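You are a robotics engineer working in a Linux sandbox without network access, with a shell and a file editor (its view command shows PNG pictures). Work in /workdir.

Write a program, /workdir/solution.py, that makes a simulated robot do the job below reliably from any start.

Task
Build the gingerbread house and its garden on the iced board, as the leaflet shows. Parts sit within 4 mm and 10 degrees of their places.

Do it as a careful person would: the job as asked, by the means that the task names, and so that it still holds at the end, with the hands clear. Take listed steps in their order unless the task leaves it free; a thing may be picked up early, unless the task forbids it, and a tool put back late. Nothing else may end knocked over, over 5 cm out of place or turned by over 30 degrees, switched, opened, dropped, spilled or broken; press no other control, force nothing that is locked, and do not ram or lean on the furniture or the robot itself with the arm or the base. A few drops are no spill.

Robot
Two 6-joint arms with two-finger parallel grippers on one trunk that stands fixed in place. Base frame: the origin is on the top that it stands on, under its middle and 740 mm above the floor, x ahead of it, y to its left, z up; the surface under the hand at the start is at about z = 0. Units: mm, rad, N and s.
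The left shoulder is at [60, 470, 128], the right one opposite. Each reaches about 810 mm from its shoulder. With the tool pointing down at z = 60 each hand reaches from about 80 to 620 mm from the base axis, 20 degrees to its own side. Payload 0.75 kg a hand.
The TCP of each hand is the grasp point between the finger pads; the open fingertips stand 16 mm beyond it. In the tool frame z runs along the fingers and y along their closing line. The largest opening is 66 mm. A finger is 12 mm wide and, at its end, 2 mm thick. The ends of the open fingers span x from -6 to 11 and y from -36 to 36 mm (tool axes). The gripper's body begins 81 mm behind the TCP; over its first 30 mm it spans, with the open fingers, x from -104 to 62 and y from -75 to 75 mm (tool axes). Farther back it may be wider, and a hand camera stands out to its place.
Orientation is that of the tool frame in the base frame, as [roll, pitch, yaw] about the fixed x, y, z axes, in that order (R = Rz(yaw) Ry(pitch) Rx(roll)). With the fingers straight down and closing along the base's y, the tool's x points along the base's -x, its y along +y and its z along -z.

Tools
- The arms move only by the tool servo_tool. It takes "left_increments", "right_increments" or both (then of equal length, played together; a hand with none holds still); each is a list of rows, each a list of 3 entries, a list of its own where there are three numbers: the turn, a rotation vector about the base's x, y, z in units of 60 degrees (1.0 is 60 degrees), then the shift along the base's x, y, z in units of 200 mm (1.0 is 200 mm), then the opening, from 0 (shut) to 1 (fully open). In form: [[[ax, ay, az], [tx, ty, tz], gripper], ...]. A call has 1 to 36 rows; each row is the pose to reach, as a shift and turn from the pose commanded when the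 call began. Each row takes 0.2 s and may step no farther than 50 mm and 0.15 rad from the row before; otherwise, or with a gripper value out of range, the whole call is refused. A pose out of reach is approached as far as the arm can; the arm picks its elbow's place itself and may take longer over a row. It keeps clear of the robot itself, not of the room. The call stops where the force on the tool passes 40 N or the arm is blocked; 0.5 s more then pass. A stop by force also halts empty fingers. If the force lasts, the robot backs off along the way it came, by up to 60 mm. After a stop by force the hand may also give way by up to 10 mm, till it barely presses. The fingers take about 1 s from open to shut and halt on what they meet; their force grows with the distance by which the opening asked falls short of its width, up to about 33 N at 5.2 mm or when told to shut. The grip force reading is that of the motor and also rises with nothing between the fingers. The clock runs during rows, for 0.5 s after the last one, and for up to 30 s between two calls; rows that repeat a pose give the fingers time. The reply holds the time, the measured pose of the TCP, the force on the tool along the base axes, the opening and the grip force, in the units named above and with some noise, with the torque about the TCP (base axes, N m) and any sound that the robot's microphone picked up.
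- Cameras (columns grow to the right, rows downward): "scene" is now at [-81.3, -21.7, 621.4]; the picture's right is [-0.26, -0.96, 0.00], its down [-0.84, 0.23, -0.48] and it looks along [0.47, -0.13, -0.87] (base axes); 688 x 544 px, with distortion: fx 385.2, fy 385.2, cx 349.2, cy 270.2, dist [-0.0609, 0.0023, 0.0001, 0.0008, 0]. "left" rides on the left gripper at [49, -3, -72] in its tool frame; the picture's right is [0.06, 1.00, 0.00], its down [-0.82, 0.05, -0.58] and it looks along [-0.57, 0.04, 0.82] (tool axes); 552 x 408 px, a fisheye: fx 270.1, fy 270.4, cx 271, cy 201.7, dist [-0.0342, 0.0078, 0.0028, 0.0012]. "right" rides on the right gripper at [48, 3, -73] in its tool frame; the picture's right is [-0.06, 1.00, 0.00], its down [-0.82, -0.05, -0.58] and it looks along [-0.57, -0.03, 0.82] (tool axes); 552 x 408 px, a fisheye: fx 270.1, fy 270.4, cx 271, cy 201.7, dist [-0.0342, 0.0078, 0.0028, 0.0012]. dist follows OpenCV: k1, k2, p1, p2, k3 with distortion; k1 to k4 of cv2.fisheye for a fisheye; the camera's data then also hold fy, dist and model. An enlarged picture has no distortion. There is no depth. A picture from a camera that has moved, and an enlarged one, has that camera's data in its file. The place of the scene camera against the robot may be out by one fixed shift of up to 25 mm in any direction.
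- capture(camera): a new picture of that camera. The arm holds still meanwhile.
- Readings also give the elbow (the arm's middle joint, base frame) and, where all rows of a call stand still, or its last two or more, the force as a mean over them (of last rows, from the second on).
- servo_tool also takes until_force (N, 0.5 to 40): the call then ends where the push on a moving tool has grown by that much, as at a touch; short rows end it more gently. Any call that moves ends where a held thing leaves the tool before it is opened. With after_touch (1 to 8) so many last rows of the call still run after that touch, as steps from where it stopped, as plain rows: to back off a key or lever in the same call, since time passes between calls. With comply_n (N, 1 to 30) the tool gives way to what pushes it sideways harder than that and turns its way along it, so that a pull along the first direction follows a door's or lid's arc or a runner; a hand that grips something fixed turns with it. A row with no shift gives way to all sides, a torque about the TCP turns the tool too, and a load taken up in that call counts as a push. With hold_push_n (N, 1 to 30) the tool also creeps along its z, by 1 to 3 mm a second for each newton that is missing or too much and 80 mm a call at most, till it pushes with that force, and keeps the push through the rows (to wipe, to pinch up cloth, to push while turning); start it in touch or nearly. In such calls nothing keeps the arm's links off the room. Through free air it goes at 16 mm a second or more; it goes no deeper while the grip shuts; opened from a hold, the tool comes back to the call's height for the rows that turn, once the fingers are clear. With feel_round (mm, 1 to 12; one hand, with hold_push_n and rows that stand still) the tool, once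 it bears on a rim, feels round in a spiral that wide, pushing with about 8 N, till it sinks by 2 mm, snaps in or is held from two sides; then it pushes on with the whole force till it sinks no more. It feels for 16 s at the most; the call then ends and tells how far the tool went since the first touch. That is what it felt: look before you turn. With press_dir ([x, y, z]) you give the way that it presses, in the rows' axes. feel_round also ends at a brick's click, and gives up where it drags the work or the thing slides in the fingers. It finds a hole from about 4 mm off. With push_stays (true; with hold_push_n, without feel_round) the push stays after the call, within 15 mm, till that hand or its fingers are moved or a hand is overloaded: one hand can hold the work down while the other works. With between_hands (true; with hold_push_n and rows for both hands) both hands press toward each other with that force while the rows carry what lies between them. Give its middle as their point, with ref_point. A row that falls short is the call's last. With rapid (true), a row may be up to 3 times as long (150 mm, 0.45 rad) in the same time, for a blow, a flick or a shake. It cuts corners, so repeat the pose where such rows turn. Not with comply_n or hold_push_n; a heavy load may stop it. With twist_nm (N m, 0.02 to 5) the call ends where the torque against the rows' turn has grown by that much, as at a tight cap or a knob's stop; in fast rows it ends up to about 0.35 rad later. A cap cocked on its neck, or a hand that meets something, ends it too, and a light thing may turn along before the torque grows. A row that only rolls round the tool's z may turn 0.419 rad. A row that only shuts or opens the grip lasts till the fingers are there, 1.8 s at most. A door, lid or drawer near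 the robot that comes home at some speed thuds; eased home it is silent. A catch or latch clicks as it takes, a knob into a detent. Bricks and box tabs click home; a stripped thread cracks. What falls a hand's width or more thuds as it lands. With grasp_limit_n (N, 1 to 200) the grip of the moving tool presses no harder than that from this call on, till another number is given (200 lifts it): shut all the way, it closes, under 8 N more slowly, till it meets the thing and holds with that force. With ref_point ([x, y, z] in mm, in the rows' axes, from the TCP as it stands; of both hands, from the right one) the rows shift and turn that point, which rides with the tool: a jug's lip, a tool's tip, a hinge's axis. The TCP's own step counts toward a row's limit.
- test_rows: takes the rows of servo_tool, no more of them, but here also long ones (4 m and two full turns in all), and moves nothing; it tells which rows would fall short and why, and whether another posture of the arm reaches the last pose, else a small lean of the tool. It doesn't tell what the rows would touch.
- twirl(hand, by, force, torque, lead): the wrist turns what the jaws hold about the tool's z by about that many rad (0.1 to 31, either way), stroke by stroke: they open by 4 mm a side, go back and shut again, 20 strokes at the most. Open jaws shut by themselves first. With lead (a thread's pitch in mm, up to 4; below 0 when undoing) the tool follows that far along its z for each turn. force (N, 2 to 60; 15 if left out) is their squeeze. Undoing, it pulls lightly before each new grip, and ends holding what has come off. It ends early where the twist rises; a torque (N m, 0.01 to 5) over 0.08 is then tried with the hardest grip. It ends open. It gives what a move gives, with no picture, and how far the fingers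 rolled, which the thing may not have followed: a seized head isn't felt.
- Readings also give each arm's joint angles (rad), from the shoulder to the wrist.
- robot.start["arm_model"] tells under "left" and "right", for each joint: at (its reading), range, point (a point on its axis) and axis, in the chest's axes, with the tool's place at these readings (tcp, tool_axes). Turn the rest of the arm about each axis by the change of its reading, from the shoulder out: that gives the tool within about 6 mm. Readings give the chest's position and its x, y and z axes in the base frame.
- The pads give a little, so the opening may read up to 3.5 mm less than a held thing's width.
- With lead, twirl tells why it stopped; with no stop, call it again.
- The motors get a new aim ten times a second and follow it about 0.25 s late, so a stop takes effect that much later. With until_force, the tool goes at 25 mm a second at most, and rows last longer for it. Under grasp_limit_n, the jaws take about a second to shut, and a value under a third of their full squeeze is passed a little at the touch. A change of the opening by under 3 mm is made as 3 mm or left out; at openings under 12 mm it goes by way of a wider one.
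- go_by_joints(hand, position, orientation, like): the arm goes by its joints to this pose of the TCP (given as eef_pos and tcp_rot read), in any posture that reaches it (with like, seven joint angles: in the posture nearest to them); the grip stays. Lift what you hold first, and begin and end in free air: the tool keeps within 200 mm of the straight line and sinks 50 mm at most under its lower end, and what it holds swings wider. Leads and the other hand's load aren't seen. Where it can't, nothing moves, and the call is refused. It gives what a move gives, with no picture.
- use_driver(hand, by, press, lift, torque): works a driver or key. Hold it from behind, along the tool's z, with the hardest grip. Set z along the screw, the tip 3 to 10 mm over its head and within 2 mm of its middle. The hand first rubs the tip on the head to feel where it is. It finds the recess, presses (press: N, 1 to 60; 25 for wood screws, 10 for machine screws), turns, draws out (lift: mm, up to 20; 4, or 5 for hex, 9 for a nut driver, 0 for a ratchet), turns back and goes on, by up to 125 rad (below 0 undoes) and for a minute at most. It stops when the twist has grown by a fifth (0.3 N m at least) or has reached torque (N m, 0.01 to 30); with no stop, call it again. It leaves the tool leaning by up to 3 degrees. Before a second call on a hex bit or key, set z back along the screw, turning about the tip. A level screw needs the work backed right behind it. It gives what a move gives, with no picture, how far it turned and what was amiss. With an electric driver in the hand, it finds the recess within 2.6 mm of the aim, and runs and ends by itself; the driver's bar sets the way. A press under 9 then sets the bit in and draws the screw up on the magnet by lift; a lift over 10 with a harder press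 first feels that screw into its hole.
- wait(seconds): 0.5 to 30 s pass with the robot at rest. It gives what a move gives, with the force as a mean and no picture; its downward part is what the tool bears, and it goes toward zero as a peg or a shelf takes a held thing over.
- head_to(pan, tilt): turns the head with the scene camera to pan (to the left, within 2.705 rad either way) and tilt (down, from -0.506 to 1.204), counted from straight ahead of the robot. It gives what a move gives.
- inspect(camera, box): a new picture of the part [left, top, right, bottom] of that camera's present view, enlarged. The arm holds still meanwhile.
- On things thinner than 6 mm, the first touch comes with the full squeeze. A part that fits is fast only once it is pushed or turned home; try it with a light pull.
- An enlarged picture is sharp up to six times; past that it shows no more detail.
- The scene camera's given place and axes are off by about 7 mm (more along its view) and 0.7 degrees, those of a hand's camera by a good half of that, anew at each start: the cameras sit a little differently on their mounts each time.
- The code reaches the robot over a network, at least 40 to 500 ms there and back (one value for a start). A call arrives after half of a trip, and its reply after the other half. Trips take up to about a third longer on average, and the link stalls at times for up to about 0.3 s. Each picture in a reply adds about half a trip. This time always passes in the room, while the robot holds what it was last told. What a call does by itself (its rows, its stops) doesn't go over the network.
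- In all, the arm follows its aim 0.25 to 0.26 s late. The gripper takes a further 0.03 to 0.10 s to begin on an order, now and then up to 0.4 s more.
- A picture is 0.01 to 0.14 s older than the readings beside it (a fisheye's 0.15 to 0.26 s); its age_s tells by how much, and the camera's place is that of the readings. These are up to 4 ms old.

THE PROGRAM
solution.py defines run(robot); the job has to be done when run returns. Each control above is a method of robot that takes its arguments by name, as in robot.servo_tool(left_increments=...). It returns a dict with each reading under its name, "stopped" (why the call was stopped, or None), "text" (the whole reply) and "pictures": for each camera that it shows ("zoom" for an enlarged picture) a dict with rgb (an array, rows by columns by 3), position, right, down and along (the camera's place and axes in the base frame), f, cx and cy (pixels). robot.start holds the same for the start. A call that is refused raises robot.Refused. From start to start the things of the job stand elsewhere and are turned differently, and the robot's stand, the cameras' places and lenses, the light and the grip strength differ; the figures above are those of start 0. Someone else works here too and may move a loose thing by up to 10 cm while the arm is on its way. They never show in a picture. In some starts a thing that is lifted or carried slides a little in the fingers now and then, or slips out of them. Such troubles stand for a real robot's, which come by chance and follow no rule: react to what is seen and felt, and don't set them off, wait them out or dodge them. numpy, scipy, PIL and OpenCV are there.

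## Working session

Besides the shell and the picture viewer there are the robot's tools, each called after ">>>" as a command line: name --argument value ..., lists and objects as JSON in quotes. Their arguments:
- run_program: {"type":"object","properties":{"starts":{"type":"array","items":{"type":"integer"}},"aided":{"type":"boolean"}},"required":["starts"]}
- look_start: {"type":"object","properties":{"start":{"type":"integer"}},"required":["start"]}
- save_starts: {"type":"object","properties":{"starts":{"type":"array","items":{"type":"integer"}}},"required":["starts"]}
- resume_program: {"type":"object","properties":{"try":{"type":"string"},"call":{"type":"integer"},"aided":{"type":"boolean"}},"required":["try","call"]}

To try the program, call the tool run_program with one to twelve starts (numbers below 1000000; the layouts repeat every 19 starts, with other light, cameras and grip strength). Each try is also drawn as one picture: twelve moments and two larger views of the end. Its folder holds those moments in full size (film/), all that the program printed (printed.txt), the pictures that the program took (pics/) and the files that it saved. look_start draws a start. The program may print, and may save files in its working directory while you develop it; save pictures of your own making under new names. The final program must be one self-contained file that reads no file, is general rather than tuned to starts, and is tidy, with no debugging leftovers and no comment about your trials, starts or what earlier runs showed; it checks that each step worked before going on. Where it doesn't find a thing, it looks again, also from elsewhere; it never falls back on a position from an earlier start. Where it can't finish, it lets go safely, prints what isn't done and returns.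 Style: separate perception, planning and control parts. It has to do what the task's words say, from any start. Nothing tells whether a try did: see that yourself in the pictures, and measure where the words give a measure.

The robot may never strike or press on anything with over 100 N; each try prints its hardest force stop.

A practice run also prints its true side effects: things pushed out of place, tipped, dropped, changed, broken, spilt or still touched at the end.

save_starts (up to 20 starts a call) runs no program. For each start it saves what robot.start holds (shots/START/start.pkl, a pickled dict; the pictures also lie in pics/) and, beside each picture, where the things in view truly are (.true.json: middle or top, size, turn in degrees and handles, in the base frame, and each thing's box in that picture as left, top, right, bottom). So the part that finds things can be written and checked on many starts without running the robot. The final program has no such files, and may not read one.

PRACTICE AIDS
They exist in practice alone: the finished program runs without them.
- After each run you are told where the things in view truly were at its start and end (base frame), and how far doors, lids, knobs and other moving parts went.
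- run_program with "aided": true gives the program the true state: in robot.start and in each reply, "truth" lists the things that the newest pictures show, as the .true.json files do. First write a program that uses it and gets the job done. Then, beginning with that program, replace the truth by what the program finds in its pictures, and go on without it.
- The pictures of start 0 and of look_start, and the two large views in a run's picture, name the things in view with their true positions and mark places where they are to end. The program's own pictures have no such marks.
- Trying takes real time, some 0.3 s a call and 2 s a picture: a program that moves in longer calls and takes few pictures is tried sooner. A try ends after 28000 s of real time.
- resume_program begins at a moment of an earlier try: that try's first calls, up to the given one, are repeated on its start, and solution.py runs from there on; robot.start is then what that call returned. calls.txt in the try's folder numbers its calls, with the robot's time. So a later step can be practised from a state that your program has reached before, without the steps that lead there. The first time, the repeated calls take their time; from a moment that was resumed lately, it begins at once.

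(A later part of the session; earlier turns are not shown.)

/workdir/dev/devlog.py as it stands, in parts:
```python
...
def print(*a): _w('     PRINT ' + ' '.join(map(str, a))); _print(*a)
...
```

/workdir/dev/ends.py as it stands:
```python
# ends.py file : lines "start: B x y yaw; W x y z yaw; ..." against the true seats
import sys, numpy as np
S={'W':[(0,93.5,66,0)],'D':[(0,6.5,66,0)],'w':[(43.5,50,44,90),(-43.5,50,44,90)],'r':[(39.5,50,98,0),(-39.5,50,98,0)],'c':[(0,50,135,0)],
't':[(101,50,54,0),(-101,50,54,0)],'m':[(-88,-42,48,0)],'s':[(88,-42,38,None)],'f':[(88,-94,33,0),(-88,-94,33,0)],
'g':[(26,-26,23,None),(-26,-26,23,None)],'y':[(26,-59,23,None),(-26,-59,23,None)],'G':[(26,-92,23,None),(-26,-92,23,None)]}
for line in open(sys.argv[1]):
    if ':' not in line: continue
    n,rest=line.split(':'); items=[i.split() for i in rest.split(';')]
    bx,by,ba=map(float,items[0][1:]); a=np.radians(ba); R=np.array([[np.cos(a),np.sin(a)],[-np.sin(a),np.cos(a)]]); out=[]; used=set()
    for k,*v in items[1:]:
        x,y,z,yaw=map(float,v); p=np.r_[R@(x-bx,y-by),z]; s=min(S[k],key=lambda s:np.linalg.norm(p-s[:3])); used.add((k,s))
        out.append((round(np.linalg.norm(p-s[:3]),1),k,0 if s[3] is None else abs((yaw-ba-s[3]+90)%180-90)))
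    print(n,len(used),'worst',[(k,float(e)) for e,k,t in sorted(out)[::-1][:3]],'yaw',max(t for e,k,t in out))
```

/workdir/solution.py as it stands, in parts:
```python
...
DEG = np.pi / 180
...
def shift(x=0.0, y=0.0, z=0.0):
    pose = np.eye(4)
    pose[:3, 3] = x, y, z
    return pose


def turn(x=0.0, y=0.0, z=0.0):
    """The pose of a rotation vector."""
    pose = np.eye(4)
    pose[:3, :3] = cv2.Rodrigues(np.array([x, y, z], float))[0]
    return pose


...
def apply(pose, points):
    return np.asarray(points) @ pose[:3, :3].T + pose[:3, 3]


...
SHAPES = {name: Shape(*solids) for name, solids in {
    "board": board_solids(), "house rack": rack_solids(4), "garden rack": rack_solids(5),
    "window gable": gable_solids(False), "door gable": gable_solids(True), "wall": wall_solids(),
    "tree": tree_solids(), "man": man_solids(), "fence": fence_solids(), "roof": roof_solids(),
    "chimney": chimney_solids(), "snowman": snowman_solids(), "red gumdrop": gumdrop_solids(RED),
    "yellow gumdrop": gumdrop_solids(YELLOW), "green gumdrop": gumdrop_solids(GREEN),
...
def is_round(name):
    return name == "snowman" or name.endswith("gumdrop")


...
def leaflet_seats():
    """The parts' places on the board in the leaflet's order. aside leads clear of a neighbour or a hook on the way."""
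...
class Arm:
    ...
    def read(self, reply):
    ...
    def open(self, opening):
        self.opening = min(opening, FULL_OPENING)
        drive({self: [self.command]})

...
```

```bash
cd /workdir/dev; export OMP_NUM_THREADS=1 OPENBLAS_NUM_THREADS=1; sed -n 1,12p rp.py; sed -n '/    def review/,$p' ../src/35_search.py | head -120
```

```text
"""replay locate on saved shots: python dev/rp.py mode run[:n,n] ..."""
import sys, glob, os, types, pickle
src=''.join(open(f).read() for f in sorted(glob.glob('/workdir/src/[0-9]*.py')))+open('/workdir/dev/devlog.py').read()
M=types.ModuleType('solution'); sys.modules['solution']=M; M.DEV={}
exec(compile(src,'solution','exec'),M.__dict__); globals().update({k:v for k,v in M.__dict__.items() if not k.startswith('__') and k!='print'})
last={}
def LOG(tag,*a,fit=None,**k):
    last[tag.strip()]=(a,fit)
M.LOG=LOG
class R: truth=[]
M._S['robot']=R
def load(f):
    def review(self, eye, view):
        """Check that the known things are still where they were, and search for those that are lost."""
        for thing in self.known:
            held = thing.parent is not None and thing.parent not in self.things
            share = None if thing.lost or held else agreement(view, thing, self.bodies)
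            if share is not None and share < (0.65 if thing.showing is None else thing.showing - 0.05):
                LOG("agreement", thing.name, share, thing.showing)
                self.confirm(eye, thing)
            thing.showing = share
        self.search(eye, [thing for thing in self.things if thing.parent is None], view=view)

    def level(self, eye):
        """Correct the scene camera's pose so that the board, as that camera found it, lies flat on the top."""
        flat = shift(*self.board.pose[:2, 3]) @ turn(z=yaw_of(self.board.pose))
        eye.frame.pose, self.board.pose = flat @ inverse(self.board.pose) @ eye.frame.pose, flat
        eye.settled = True
```

```bash
cd /workdir/dev; export OMP_NUM_THREADS=1 OPENBLAS_NUM_THREADS=1; timeout 100 python sim2.py 2:1:0:999:0:0 9:2:0:999:0:0 0:3:0:999:0:0 13:4:0:999:0:0 16:5:0:999:0:0 5:6:0:999:0:0 2>&1 | cut -c1-330; cd ..; python - <<'E'
import ast,re
s=open('/workdir/solution.py').read(); t=ast.parse(s)
names=[n.name for n in ast.walk(t) if isinstance(n,(ast.FunctionDef,ast.ClassDef))]+[x.id for n in t.body if isinstance(n,ast.Assign) for tg in n.targets for x in ast.walk(tg) if isinstance(x,ast.Name)]
print([n for n in set(names) if len(re.findall(r'\b'+n+r'\b',s))<2], len(s.splitlines()))
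E
cp solution.py final_v3.py; cp -r src src_bak13
```

```text
9:2:0:999:0:0 x209>234 65s slide(0.4 right) w:R3.3 slide(0.0 left) slide(0.0 right) 
2:1:0:999:0:0 x194>219 90s slide(0.4 right) gg:R2.1 slide(0.2 left) slide(0.0 right) 
0:3:0:999:0:0 x342>342 24s rg:R2.0 
['run'] 2531
```

>>> run_program --starts '[247,248,249,250,251,252,253,254,255,256]'

```text
start 247: the program ran to its end; ended at 1040 s after 674 calls; force stops 0; side effects: none; picture: runs/049_start247/film.png
truly, at the start (base frame, mm): iced cake board middle [342.0, -131.0, 11.0], turned 87.0 degrees; window gable middle [492.0, 106.0, 62.0], turned -94.0 degrees; door gable middle [450.0, 109.0, 62.0], turned -94.0 degrees; gingerbread wall middle [366.0, 115.0, 40.0], turned -94.0 degrees; gingerbread wall middle [408.0, 112.0, 40.0], turned -94.0 degrees; gingerbread roof middle [263.0, 96.0, 10.0], turned -104.0 degrees; gingerbread roof middle [193.0, 260.0, 10.0], turned -89.0 degrees; gingerbread chimney middle [97.0, 31.0, 20.0], turned 159.0 degrees; gingerbread tree middle [432.0, -332.0, 50.0], turned -95.0 degrees; gingerbread tree middle [474.0, -335.0, 50.0], turned -95.0 degrees; gingerbread man middle [390.0, -328.0, 44.0], turned -95.0 degrees; sugar snowman middle [138.0, -251.0, 24.0], turned -139.0 degrees; gingerbread fence middle [307.0, -321.0, 29.0], turned -95.0 degrees; gingerbread fence middle [349.0, -325.0, 29.0], turned -95.0 degrees; red gumdrop middle [212.0, -531.0, 9.0], turned -11.0 degrees; red gumdrop middle [179.0, -83.0, 9.0], turned -99.0 degrees
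truly, at the end (base frame, mm): iced cake board middle [341.0, -131.0, 11.0], turned 87.0 degrees; window gable middle [248.0, -127.0, 66.0], turned -93.0 degrees; door gable middle [335.0, -131.0, 66.0], turned -93.0 degrees; gingerbread wall middle [290.0, -173.0, 44.0], turned -3.0 degrees; gingerbread wall middle [294.0, -86.0, 44.0], turned -2.0 degrees; gingerbread roof middle [288.0, -169.0, 98.0], turned 87.0 degrees; gingerbread roof middle [293.0, -90.0, 98.0], turned -93.0 degrees; gingerbread chimney middle [292.0, -129.0, 135.0], turned -93.0 degrees; gingerbread tree middle [286.0, -230.0, 54.0], turned -93.0 degrees; gingerbread tree middle [297.0, -28.0, 54.0], turned 87.0 degrees; gingerbread man middle [379.0, -221.0, 48.0], turned 87.0 degrees; sugar snowman middle [387.0, -46.0, 38.0], turned -121.0 degrees; gingerbread fence middle [431.0, -224.0, 33.0], turned -92.0 degrees; gingerbread fence middle [439.0, -49.0, 33.0], turned 87.0 degrees; red gumdrop middle [366.0, -159.0, 23.0], turned -35.0 degrees; red gumdrop middle [369.0, -107.0, 23.0], turned -6.0 degrees
The house and its garden are built.

start 248: the program ran to its end; ended at 1094 s after 676 calls; force stops 0; side effects: none; picture: runs/049_start248/film.png
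truly, at the start (base frame, mm): iced cake board middle [398.0, -47.0, 11.0], turned -90.0 degrees; window gable middle [483.0, 204.0, 62.0], turned -78.0 degrees; door gable middle [442.0, 195.0, 62.0], turned -78.0 degrees; gingerbread wall middle [360.0, 177.0, 40.0], turned -78.0 degrees; gingerbread wall middle [401.0, 186.0, 40.0], turned -78.0 degrees; gingerbread roof middle [191.0, -132.0, 10.0], turned 154.0 degrees; gingerbread roof middle [181.0, 314.0, 10.0], turned -61.0 degrees; gingerbread chimney middle [121.0, 200.0, 20.0], turned -14.0 degrees; gingerbread tree middle [433.0, -241.0, 50.0], turned -88.0 degrees; gingerbread tree middle [475.0, -240.0, 50.0], turned -88.0 degrees; gingerbread man middle [391.0, -243.0, 44.0], turned -88.0 degrees; sugar snowman middle [266.0, -324.0, 24.0], turned -36.0 degrees; gingerbread fence middle [307.0, -245.0, 29.0], turned -88.0 degrees; gingerbread fence middle [349.0, -244.0, 29.0], turned -88.0 degrees; red gumdrop middle [138.0, -349.0, 9.0], turned -56.0 degrees; red gumdrop middle [214.0, 50.0, 9.0], turned 180.0 degrees
truly, at the end (base frame, mm): iced cake board middle [398.0, -48.0, 11.0], turned -90.0 degrees; window gable middle [492.0, -48.0, 66.0], turned -90.0 degrees; door gable middle [406.0, -48.0, 66.0], turned -90.0 degrees; gingerbread wall middle [448.0, -5.0, 44.0], turned 0.0 degrees; gingerbread wall middle [449.0, -90.0, 44.0], turned 0.0 degrees; gingerbread roof middle [448.0, -87.0, 98.0], turned -90.0 degrees; gingerbread roof middle [449.0, -8.0, 98.0], turned -90.0 degrees; gingerbread chimney middle [449.0, -48.0, 135.0], turned 90.0 degrees; gingerbread tree middle [449.0, 53.0, 54.0], turned -90.0 degrees; gingerbread tree middle [448.0, -149.0, 54.0], turned -90.0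 degrees; gingerbread man middle [356.0, 41.0, 48.0], turned 90.0 degrees; sugar snowman middle [356.0, -136.0, 38.0], turned -125.0 degrees; gingerbread fence middle [305.0, 41.0, 33.0], turned 90.0 degrees; gingerbread fence middle [304.0, -135.0, 33.0], turned -90.0 degrees; red gumdrop middle [372.0, -72.0, 23.0], turned 111.0 degrees; red gumdrop middle [371.0, -22.0, 23.0], turned 30.0 degrees
The house and its garden are built.

start 249: the program ran to its end; ended at 1579 s after 809 calls; force stops 0; side effects: none; picture: runs/049_start249/film.png
truly, at the start (base frame, mm): iced cake board middle [194.0, -145.0, 11.0], turned -93.0 degrees; window gable middle [463.0, 84.0, 62.0], turned -84.0 degrees; door gable middle [422.0, 79.0, 62.0], turned -84.0 degrees; gingerbread wall middle [338.0, 70.0, 40.0], turned -84.0 degrees; gingerbread wall middle [380.0, 75.0, 40.0], turned -84.0 degrees; gingerbread roof middle [413.0, 237.0, 10.0], turned -5.0 degrees; gingerbread roof middle [78.0, 129.0, 10.0], turned -86.0 degrees; gingerbread chimney middle [293.0, 258.0, 20.0], turned -70.0 degrees; gingerbread tree middle [459.0, -352.0, 50.0], turned -96.0 degrees; gingerbread tree middle [501.0, -356.0, 50.0], turned -96.0 degrees; gingerbread man middle [418.0, -347.0, 44.0], turned -96.0 degrees; sugar snowman middle [436.0, -206.0, 24.0], turned 97.0 degrees; gingerbread fence middle [334.0, -338.0, 29.0], turned -96.0 degrees; gingerbread fence middle [376.0, -343.0, 29.0], turned -96.0 degrees; red gumdrop middle [182.0, -319.0, 9.0], turned -10.0 degrees; red gumdrop middle [422.0, -58.0, 9.0], turned -92.0 degrees
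truly, at the end (base frame, mm): iced cake board middle [221.0, -146.0, 11.0], turned -93.0 degrees; window gable middle [314.0, -152.0, 66.0], turned -93.0 degrees; door gable middle [228.0, -148.0, 66.0], turned -93.0 degrees; gingerbread wall middle [274.0, -105.0, 44.0], turned 177.0 degrees; gingerbread wall middle [268.0, -192.0, 44.0], turned 177.0 degrees; gingerbread roof middle [274.0, -110.0, 98.0], turned -93.0 degrees; gingerbread roof middle [268.0, -189.0, 98.0], turned 87.0 degrees; gingerbread chimney middle [270.0, -150.0, 135.0], turned 87.0 degrees; gingerbread tree middle [276.0, -47.0, 54.0], turned 87.0 degrees; gingerbread tree middle [265.0, -249.0, 54.0], turned -93.0 degrees; gingerbread man middle [184.0, -56.0, 48.0], turned -93.0 degrees; sugar snowman middle [175.0, -231.0, 38.0], turned -3.0 degrees; gingerbread fence middle [122.0, -228.0, 33.0], turned -93.0 degrees; gingerbread fence middle [132.0, -53.0, 33.0], turned -93.0 degrees; red gumdrop middle [196.0, -118.0, 23.0], turned -172.0 degrees; red gumdrop middle [193.0, -171.0, 23.0], turned 118.0 degrees
The house and its garden are built.

start 250: the program ran to its end; ended at 1133 s after 733 calls; force stops 0; side effects: none; picture: runs/049_start250/film.png
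truly, at the start (base frame, mm): iced cake board middle [391.0, -44.0, 11.0], turned -89.0 degrees; window gable middle [491.0, 224.0, 62.0], turned -97.0 degrees; door gable middle [449.0, 230.0, 62.0], turned -97.0 degrees; gingerbread wall middle [366.0, 240.0, 40.0], turned -97.0 degrees; gingerbread wall middle [407.0, 235.0, 40.0], turned -97.0 degrees; gingerbread roof middle [376.0, 380.0, 10.0], turned 107.0 degrees; gingerbread roof middle [199.0, 347.0, 10.0], turned 160.0 degrees; gingerbread tree middle [462.0, -269.0, 50.0], turned -89.0 degrees; gingerbread tree middle [504.0, -268.0, 50.0], turned -89.0 degrees; gingerbread man middle [420.0, -270.0, 44.0], turned -89.0 degrees; sugar snowman middle [219.0, -222.0, 24.0], turned -90.0 degrees; gingerbread fence middle [336.0, -271.0, 29.0], turned -89.0 degrees; gingerbread fence middle [378.0, -270.0, 29.0], turned -89.0 degrees; red gumdrop middle [153.0, -86.0, 9.0], turned 67.0 degrees; red gumdrop middle [200.0, -392.0, 9.0], turned 78.0 degrees; yellow gumdrop middle [106.0, -276.0, 9.0], turned -25.0 degrees
truly, at the end (base frame, mm): iced cake board middle [391.0, -45.0, 11.0], turned -89.0 degrees; window gable middle [484.0, -44.0, 66.0], turned 90.0 degrees; door gable middle [397.0, -45.0, 66.0], turned 90.0 degrees; gingerbread wall middle [439.0, 0.0, 44.0], turned -179.0 degrees; gingerbread wall middle [441.0, -88.0, 44.0], turned 1.0 degrees; gingerbread roof middle [440.0, -5.0, 98.0], turned 90.0 degrees; gingerbread roof middle [442.0, -84.0, 98.0], turned 90.0 degrees; gingerbread chimney middle [442.0, -44.0, 135.0], turned 90.0 degrees; gingerbread tree middle [442.0, -146.0, 54.0], turned -90.0 degrees; gingerbread tree middle [441.0, 56.0, 54.0], turned -89.0 degrees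; gingerbread man middle [348.0, 43.0, 48.0], turned 90.0 degrees; sugar snowman middle [350.0, -133.0, 38.0], turned -180.0 degrees; gingerbread fence middle [295.0, 42.0, 33.0], turned 91.0 degrees; gingerbread fence middle [298.0, -134.0, 33.0], turned -89.0 degrees; red gumdrop middle [364.0, -19.0, 23.0], turned -68.0 degrees; red gumdrop middle [366.0, -70.0, 23.0], turned -165.0 degrees
left roof: the roof isn't where it was
The house and its garden are built.

start 251: the program ran to its end; ended at 1174 s after 686 calls; force stops 0; side effects: none; picture: runs/049_start251/film.png
truly, at the start (base frame, mm): iced cake board middle [358.0, -37.0, 11.0], turned -89.0 degrees; window gable middle [490.0, 249.0, 62.0], turned -76.0 degrees; door gable middle [449.0, 239.0, 62.0], turned -76.0 degrees; gingerbread wall middle [367.0, 219.0, 40.0], turned -76.0 degrees; gingerbread wall middle [408.0, 229.0, 40.0], turned -76.0 degrees; gingerbread roof middle [128.0, 112.0, 10.0], turned -178.0 degrees; gingerbread roof middle [136.0, 300.0, 10.0], turned 150.0 degrees; gingerbread chimney middle [295.0, 199.0, 20.0], turned 0.0 degrees; gingerbread tree middle [460.0, -235.0, 50.0], turned -90.0 degrees; gingerbread tree middle [502.0, -235.0, 50.0], turned -90.0 degrees; gingerbread man middle [418.0, -235.0, 44.0], turned -90.0 degrees; sugar snowman middle [152.0, -325.0, 24.0], turned 146.0 degrees; gingerbread fence middle [334.0, -235.0, 29.0], turned -90.0 degrees; gingerbread fence middle [376.0, -235.0, 29.0], turned -90.0 degrees; red gumdrop middle [389.0, -391.0, 9.0], turned -17.0 degrees; red gumdrop middle [426.0, -330.0, 9.0], turned 17.0 degrees
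truly, at the end (base frame, mm): iced cake board middle [358.0, -37.0, 11.0], turned -89.0 degrees; window gable middle [451.0, -36.0, 66.0], turned -89.0 degrees; door gable middle [364.0, -37.0, 66.0], turned 91.0 degrees; gingerbread wall middle [407.0, 6.0, 44.0], turned -179.0 degrees; gingerbread wall middle [407.0, -81.0, 44.0], turned 1.0 degrees; gingerbread roof middle [410.0, -76.0, 98.0], turned -89.0 degrees; gingerbread roof middle [408.0, 3.0, 98.0], turned 91.0 degrees; gingerbread chimney middle [407.0, -37.0, 135.0], turned 91.0 degrees; gingerbread tree middle [407.0, 64.0, 54.0], turned -89.0 degrees; gingerbread tree middle [409.0, -138.0, 54.0], turned -89.0 degrees; gingerbread man middle [315.0, 50.0, 48.0], turned 91.0 degrees; sugar snowman middle [318.0, -125.0, 38.0], turned -52.0 degrees; gingerbread fence middle [266.0, -126.0, 33.0], turned -89.0 degrees; gingerbread fence middle [262.0, 51.0, 33.0], turned -89.0 degrees; red gumdrop middle [332.0, -63.0, 23.0], turned 129.0 degrees; red gumdrop middle [330.0, -11.0, 23.0], turned -131.0 degrees
door gable: the door gable has slid in the fingers
left fence: the fence has slid in the fingers
The house and its garden are built.

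start 252: the program ran to its end; ended at 1166 s after 705 calls; force stops 0; side effects: none; picture: runs/049_start252/film.png
truly, at the start (base frame, mm): iced cake board middle [391.0, -83.0, 11.0], turned -87.0 degrees; window gable middle [488.0, 159.0, 62.0], turned -82.0 degrees; door gable middle [446.0, 153.0, 62.0], turned -82.0 degrees; gingerbread wall middle [363.0, 141.0, 40.0], turned -82.0 degrees; gingerbread wall middle [404.0, 147.0, 40.0], turned -82.0 degrees; gingerbread roof middle [150.0, 84.0, 10.0], turned -174.0 degrees; gingerbread roof middle [381.0, 317.0, 10.0], turned 14.0 degrees; gingerbread chimney middle [275.0, 141.0, 20.0], turned 140.0 degrees; gingerbread tree middle [431.0, -287.0, 50.0], turned -92.0 degrees; gingerbread tree middle [473.0, -289.0, 50.0], turned -92.0 degrees; gingerbread man middle [390.0, -285.0, 44.0], turned -92.0 degrees; sugar snowman middle [308.0, -381.0, 24.0], turned -6.0 degrees; gingerbread fence middle [306.0, -282.0, 29.0], turned -92.0 degrees; gingerbread fence middle [348.0, -283.0, 29.0], turned -92.0 degrees; red gumdrop middle [199.0, -24.0, 9.0], turned 21.0 degrees; red gumdrop middle [226.0, -74.0, 9.0], turned -62.0 degrees
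truly, at the end (base frame, mm): iced cake board middle [391.0, -83.0, 11.0], turned -87.0 degrees; window gable middle [484.0, -79.0, 66.0], turned -87.0 degrees; door gable middle [398.0, -83.0, 66.0], turned -87.0 degrees; gingerbread wall middle [438.0, -38.0, 44.0], turned 3.0 degrees; gingerbread wall middle [442.0, -125.0, 44.0], turned -177.0 degrees; gingerbread roof middle [443.0, -121.0, 98.0], turned -87.0 degrees; gingerbread roof middle [440.0, -42.0, 98.0], turned 93.0 degrees; gingerbread chimney middle [442.0, -81.0, 135.0], turned -87.0 degrees; gingerbread tree middle [447.0, -181.0, 54.0], turned -87.0 degrees; gingerbread tree middle [435.0, 20.0, 54.0], turned -87.0 degrees; gingerbread man middle [344.0, 2.0, 48.0], turned -87.0 degrees; sugar snowman middle [353.0, -174.0, 38.0], turned -104.0 degrees; gingerbread fence middle [293.0, -1.0, 33.0], turned 93.0 degrees; gingerbread fence middle [301.0, -176.0, 33.0], turned -87.0 degrees; red gumdrop middle [363.0, -60.0, 23.0], turned -97.0 degrees; red gumdrop middle [366.0, -110.0, 23.0], turned 143.0 degrees
window gable: the window gable has slid in the fingers
The house and its garden are built.

start 253: the program ran to its end; ended at 1134 s after 689 calls; force stops 0; side effects: none; picture: runs/049_start253/film.png
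truly, at the start (base frame, mm): iced cake board middle [376.0, -37.0, 11.0], turned -86.0 degrees; window gable middle [452.0, 223.0, 62.0], turned -101.0 degrees; door gable middle [411.0, 231.0, 62.0], turned -101.0 degrees; gingerbread wall middle [329.0, 246.0, 40.0], turned -101.0 degrees; gingerbread wall middle [370.0, 238.0, 40.0], turned -101.0 degrees; gingerbread roof middle [125.0, 68.0, 10.0], turned 96.0 degrees; gingerbread roof middle [222.0, 318.0, 10.0], turned -15.0 degrees; gingerbread chimney middle [478.0, 357.0, 20.0], turned 60.0 degrees; gingerbread tree middle [460.0, -235.0, 50.0], turned -90.0 degrees; gingerbread tree middle [502.0, -235.0, 50.0], turned -90.0 degrees; gingerbread man middle [418.0, -235.0, 44.0], turned -90.0 degrees; sugar snowman middle [154.0, -144.0, 24.0], turned -167.0 degrees; gingerbread fence middle [334.0, -235.0, 29.0], turned -90.0 degrees; gingerbread fence middle [376.0, -235.0, 29.0], turned -90.0 degrees; red gumdrop middle [134.0, -317.0, 9.0], turned -133.0 degrees; red gumdrop middle [213.0, -107.0, 9.0], turned -100.0 degrees
truly, at the end (base frame, mm): iced cake board middle [376.0, -37.0, 11.0], turned -86.0 degrees; window gable middle [470.0, -31.0, 66.0], turned 94.0 degrees; door gable middle [384.0, -37.0, 66.0], turned 94.0 degrees; gingerbread wall middle [423.0, 9.0, 44.0], turned -176.0 degrees; gingerbread wall middle [430.0, -77.0, 44.0], turned -177.0 degrees; gingerbread roof middle [429.0, -73.0, 98.0], turned -86.0 degrees; gingerbread roof middle [424.0, 6.0, 98.0], turned -86.0 degrees; gingerbread chimney middle [426.0, -34.0, 135.0], turned -86.0 degrees; gingerbread tree middle [420.0, 67.0, 54.0], turned -86.0 degrees; gingerbread tree middle [434.0, -134.0, 54.0], turned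 -86.0 degrees; gingerbread man middle [329.0, 48.0, 48.0], turned 94.0 degrees; sugar snowman middle [340.0, -127.0, 38.0], turned 51.0 degrees; gingerbread fence middle [290.0, -131.0, 33.0], turned -86.0 degrees; gingerbread fence middle [276.0, 43.0, 33.0], turned 94.0 degrees; red gumdrop middle [348.0, -14.0, 23.0], turned 57.0 degrees; red gumdrop middle [352.0, -64.0, 23.0], turned 60.0 degrees
The house and its garden are built.

start 254: the program ran to its end; ended at 1032 s after 663 calls; force stops 0; side effects: none; picture: runs/049_start254/film.png
truly, at the start (base frame, mm): iced cake board middle [369.0, 20.0, 11.0], turned -93.0 degrees; window gable middle [414.0, 292.0, 62.0], turned -73.0 degrees; door gable middle [373.0, 281.0, 62.0], turned -73.0 degrees; gingerbread wall middle [293.0, 257.0, 40.0], turned -73.0 degrees; gingerbread wall middle [333.0, 269.0, 40.0], turned -73.0 degrees; gingerbread roof middle [130.0, 97.0, 10.0], turned -4.0 degrees; gingerbread roof middle [76.0, 247.0, 10.0], turned -31.0 degrees; gingerbread chimney middle [266.0, 457.0, 20.0], turned 19.0 degrees; gingerbread tree middle [406.0, -216.0, 50.0], turned -95.0 degrees; gingerbread tree middle [448.0, -220.0, 50.0], turned -95.0 degrees; gingerbread man middle [364.0, -213.0, 44.0], turned -95.0 degrees; sugar snowman middle [114.0, -42.0, 24.0], turned -115.0 degrees; gingerbread fence middle [281.0, -206.0, 29.0], turned -95.0 degrees; gingerbread fence middle [323.0, -209.0, 29.0], turned -95.0 degrees; red gumdrop middle [217.0, -131.0, 9.0], turned 85.0 degrees; red gumdrop middle [331.0, -337.0, 9.0], turned -45.0 degrees
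truly, at the end (base frame, mm): iced cake board middle [369.0, 20.0, 11.0], turned -93.0 degrees; window gable middle [462.0, 15.0, 66.0], turned -94.0 degrees; door gable middle [375.0, 21.0, 66.0], turned -94.0 degrees; gingerbread wall middle [421.0, 60.0, 44.0], turned 177.0 degrees; gingerbread wall middle [417.0, -27.0, 44.0], turned -3.0 degrees; gingerbread roof middle [422.0, 57.0, 98.0], turned -94.0 degrees; gingerbread roof middle [418.0, -22.0, 98.0], turned 86.0 degrees; gingerbread chimney middle [420.0, 18.0, 135.0], turned -94.0 degrees; gingerbread tree middle [426.0, 117.0, 54.0], turned 87.0 degrees; gingerbread tree middle [413.0, -85.0, 54.0], turned -94.0 degrees; gingerbread man middle [333.0, 111.0, 48.0], turned 87.0 degrees; sugar snowman middle [322.0, -66.0, 38.0], turned 69.0 degrees; gingerbread fence middle [282.0, 114.0, 33.0], turned 86.0 degrees; gingerbread fence middle [270.0, -63.0, 33.0], turned -93.0 degrees; red gumdrop middle [344.0, 48.0, 23.0], turned -138.0 degrees; red gumdrop middle [341.0, -4.0, 23.0], turned 80.0 degrees
The house and its garden are built.

start 255: the program ran to its end; ended at 1324 s after 717 calls; force stops 0; side effects: none; picture: runs/049_start255/film.png
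truly, at the start (base frame, mm): iced cake board middle [368.0, -37.0, 11.0], turned -92.0 degrees; window gable middle [484.0, 223.0, 62.0], turned -82.0 degrees; door gable middle [442.0, 217.0, 62.0], turned -82.0 degrees; gingerbread wall middle [359.0, 206.0, 40.0], turned -82.0 degrees; gingerbread wall middle [401.0, 212.0, 40.0], turned -82.0 degrees; gingerbread roof middle [241.0, 166.0, 10.0], turned -79.0 degrees; gingerbread roof middle [199.0, 359.0, 10.0], turned 155.0 degrees; gingerbread chimney middle [391.0, 369.0, 20.0], turned 159.0 degrees; gingerbread tree middle [395.0, -242.0, 50.0], turned -90.0 degrees; gingerbread tree middle [437.0, -242.0, 50.0], turned -90.0 degrees; gingerbread man middle [353.0, -242.0, 44.0], turned -90.0 degrees; sugar snowman middle [399.0, -379.0, 24.0], turned 116.0 degrees; gingerbread fence middle [269.0, -242.0, 29.0], turned -90.0 degrees; gingerbread fence middle [311.0, -242.0, 29.0], turned -90.0 degrees; red gumdrop middle [207.0, 59.0, 9.0], turned -149.0 degrees; red gumdrop middle [178.0, -113.0, 9.0], turned 76.0 degrees
truly, at the end (base frame, mm): iced cake board middle [368.0, -37.0, 11.0], turned -92.0 degrees; window gable middle [461.0, -39.0, 66.0], turned -92.0 degrees; door gable middle [375.0, -37.0, 66.0], turned -92.0 degrees; gingerbread wall middle [418.0, 5.0, 44.0], turned -2.0 degrees; gingerbread wall middle [416.0, -81.0, 44.0], turned -2.0 degrees; gingerbread roof middle [420.0, 2.0, 98.0], turned 88.0 degrees; gingerbread roof middle [418.0, -77.0, 98.0], turned 88.0 degrees; gingerbread chimney middle [419.0, -38.0, 135.0], turned -92.0 degrees; gingerbread tree middle [414.0, -139.0, 54.0], turned -92.0 degrees; gingerbread tree middle [421.0, 62.0, 54.0], turned -92.0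 degrees; gingerbread man middle [329.0, 54.0, 48.0], turned 88.0 degrees; sugar snowman middle [324.0, -122.0, 38.0], turned -105.0 degrees; gingerbread fence middle [272.0, -121.0, 33.0], turned -92.0 degrees; gingerbread fence middle [278.0, 55.0, 33.0], turned -91.0 degrees; red gumdrop middle [340.0, -61.0, 23.0], turned 118.0 degrees; red gumdrop middle [343.0, -9.0, 23.0], turned -19.0 degrees
window gable: the window gable has slid in the fingers
The house and its garden are built.

start 256: the program ran to its end; ended at 1851 s after 848 calls; force stops 0; side effects: none; picture: runs/049_start256/film.png
truly, at the start (base frame, mm): iced cake board middle [209.0, -47.0, 11.0], turned -91.0 degrees; window gable middle [493.0, 217.0, 62.0], turned -97.0 degrees; door gable middle [451.0, 222.0, 62.0], turned -97.0 degrees; gingerbread wall middle [368.0, 232.0, 40.0], turned -97.0 degrees; gingerbread wall middle [409.0, 227.0, 40.0], turned -97.0 degrees; gingerbread roof middle [240.0, 159.0, 10.0], turned -101.0 degrees; gingerbread roof middle [255.0, 323.0, 10.0], turned -114.0 degrees; gingerbread chimney middle [449.0, 370.0, 20.0], turned -7.0 degrees; gingerbread tree middle [460.0, -235.0, 50.0], turned -90.0 degrees; gingerbread tree middle [502.0, -235.0, 50.0], turned -90.0 degrees; gingerbread man middle [418.0, -235.0, 44.0], turned -90.0 degrees; sugar snowman middle [432.0, -24.0, 24.0], turned 88.0 degrees; gingerbread fence middle [334.0, -235.0, 29.0], turned -90.0 degrees; gingerbread fence middle [376.0, -235.0, 29.0], turned -90.0 degrees; red gumdrop middle [354.0, 26.0, 9.0], turned -7.0 degrees; red gumdrop middle [287.0, -302.0, 9.0], turned -15.0 degrees
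truly, at the end (base frame, mm): iced cake board middle [232.0, -46.0, 11.0], turned -91.0 degrees; window gable middle [325.0, -47.0, 66.0], turned 89.0 degrees; door gable middle [239.0, -46.0, 66.0], turned 89.0 degrees; gingerbread wall middle [283.0, -4.0, 44.0], turned 179.0 degrees; gingerbread wall middle [281.0, -90.0, 44.0], turned 179.0 degrees; gingerbread roof middle [281.0, -86.0, 98.0], turned 89.0 degrees; gingerbread roof middle [282.0, -7.0, 98.0], turned -91.0 degrees; gingerbread chimney middle [281.0, -46.0, 135.0], turned -91.0 degrees; gingerbread tree middle [284.0, 53.0, 54.0], turned -91.0 degrees; gingerbread tree middle [280.0, -148.0, 54.0], turned -91.0 degrees; gingerbread man middle [192.0, 43.0, 48.0], turned 88.0 degrees; sugar snowman middle [188.0, -133.0, 38.0], turned 0.0 degrees; gingerbread fence middle [136.0, -133.0, 33.0], turned -91.0 degrees; gingerbread fence middle [140.0, 43.0, 33.0], turned 88.0 degrees; red gumdrop middle [206.0, -73.0, 23.0], turned 43.0 degrees; red gumdrop middle [206.0, -21.0, 23.0], turned -153.0 degrees
board: the yellow gumdrop isn't where it was
The house and its garden are built.
```

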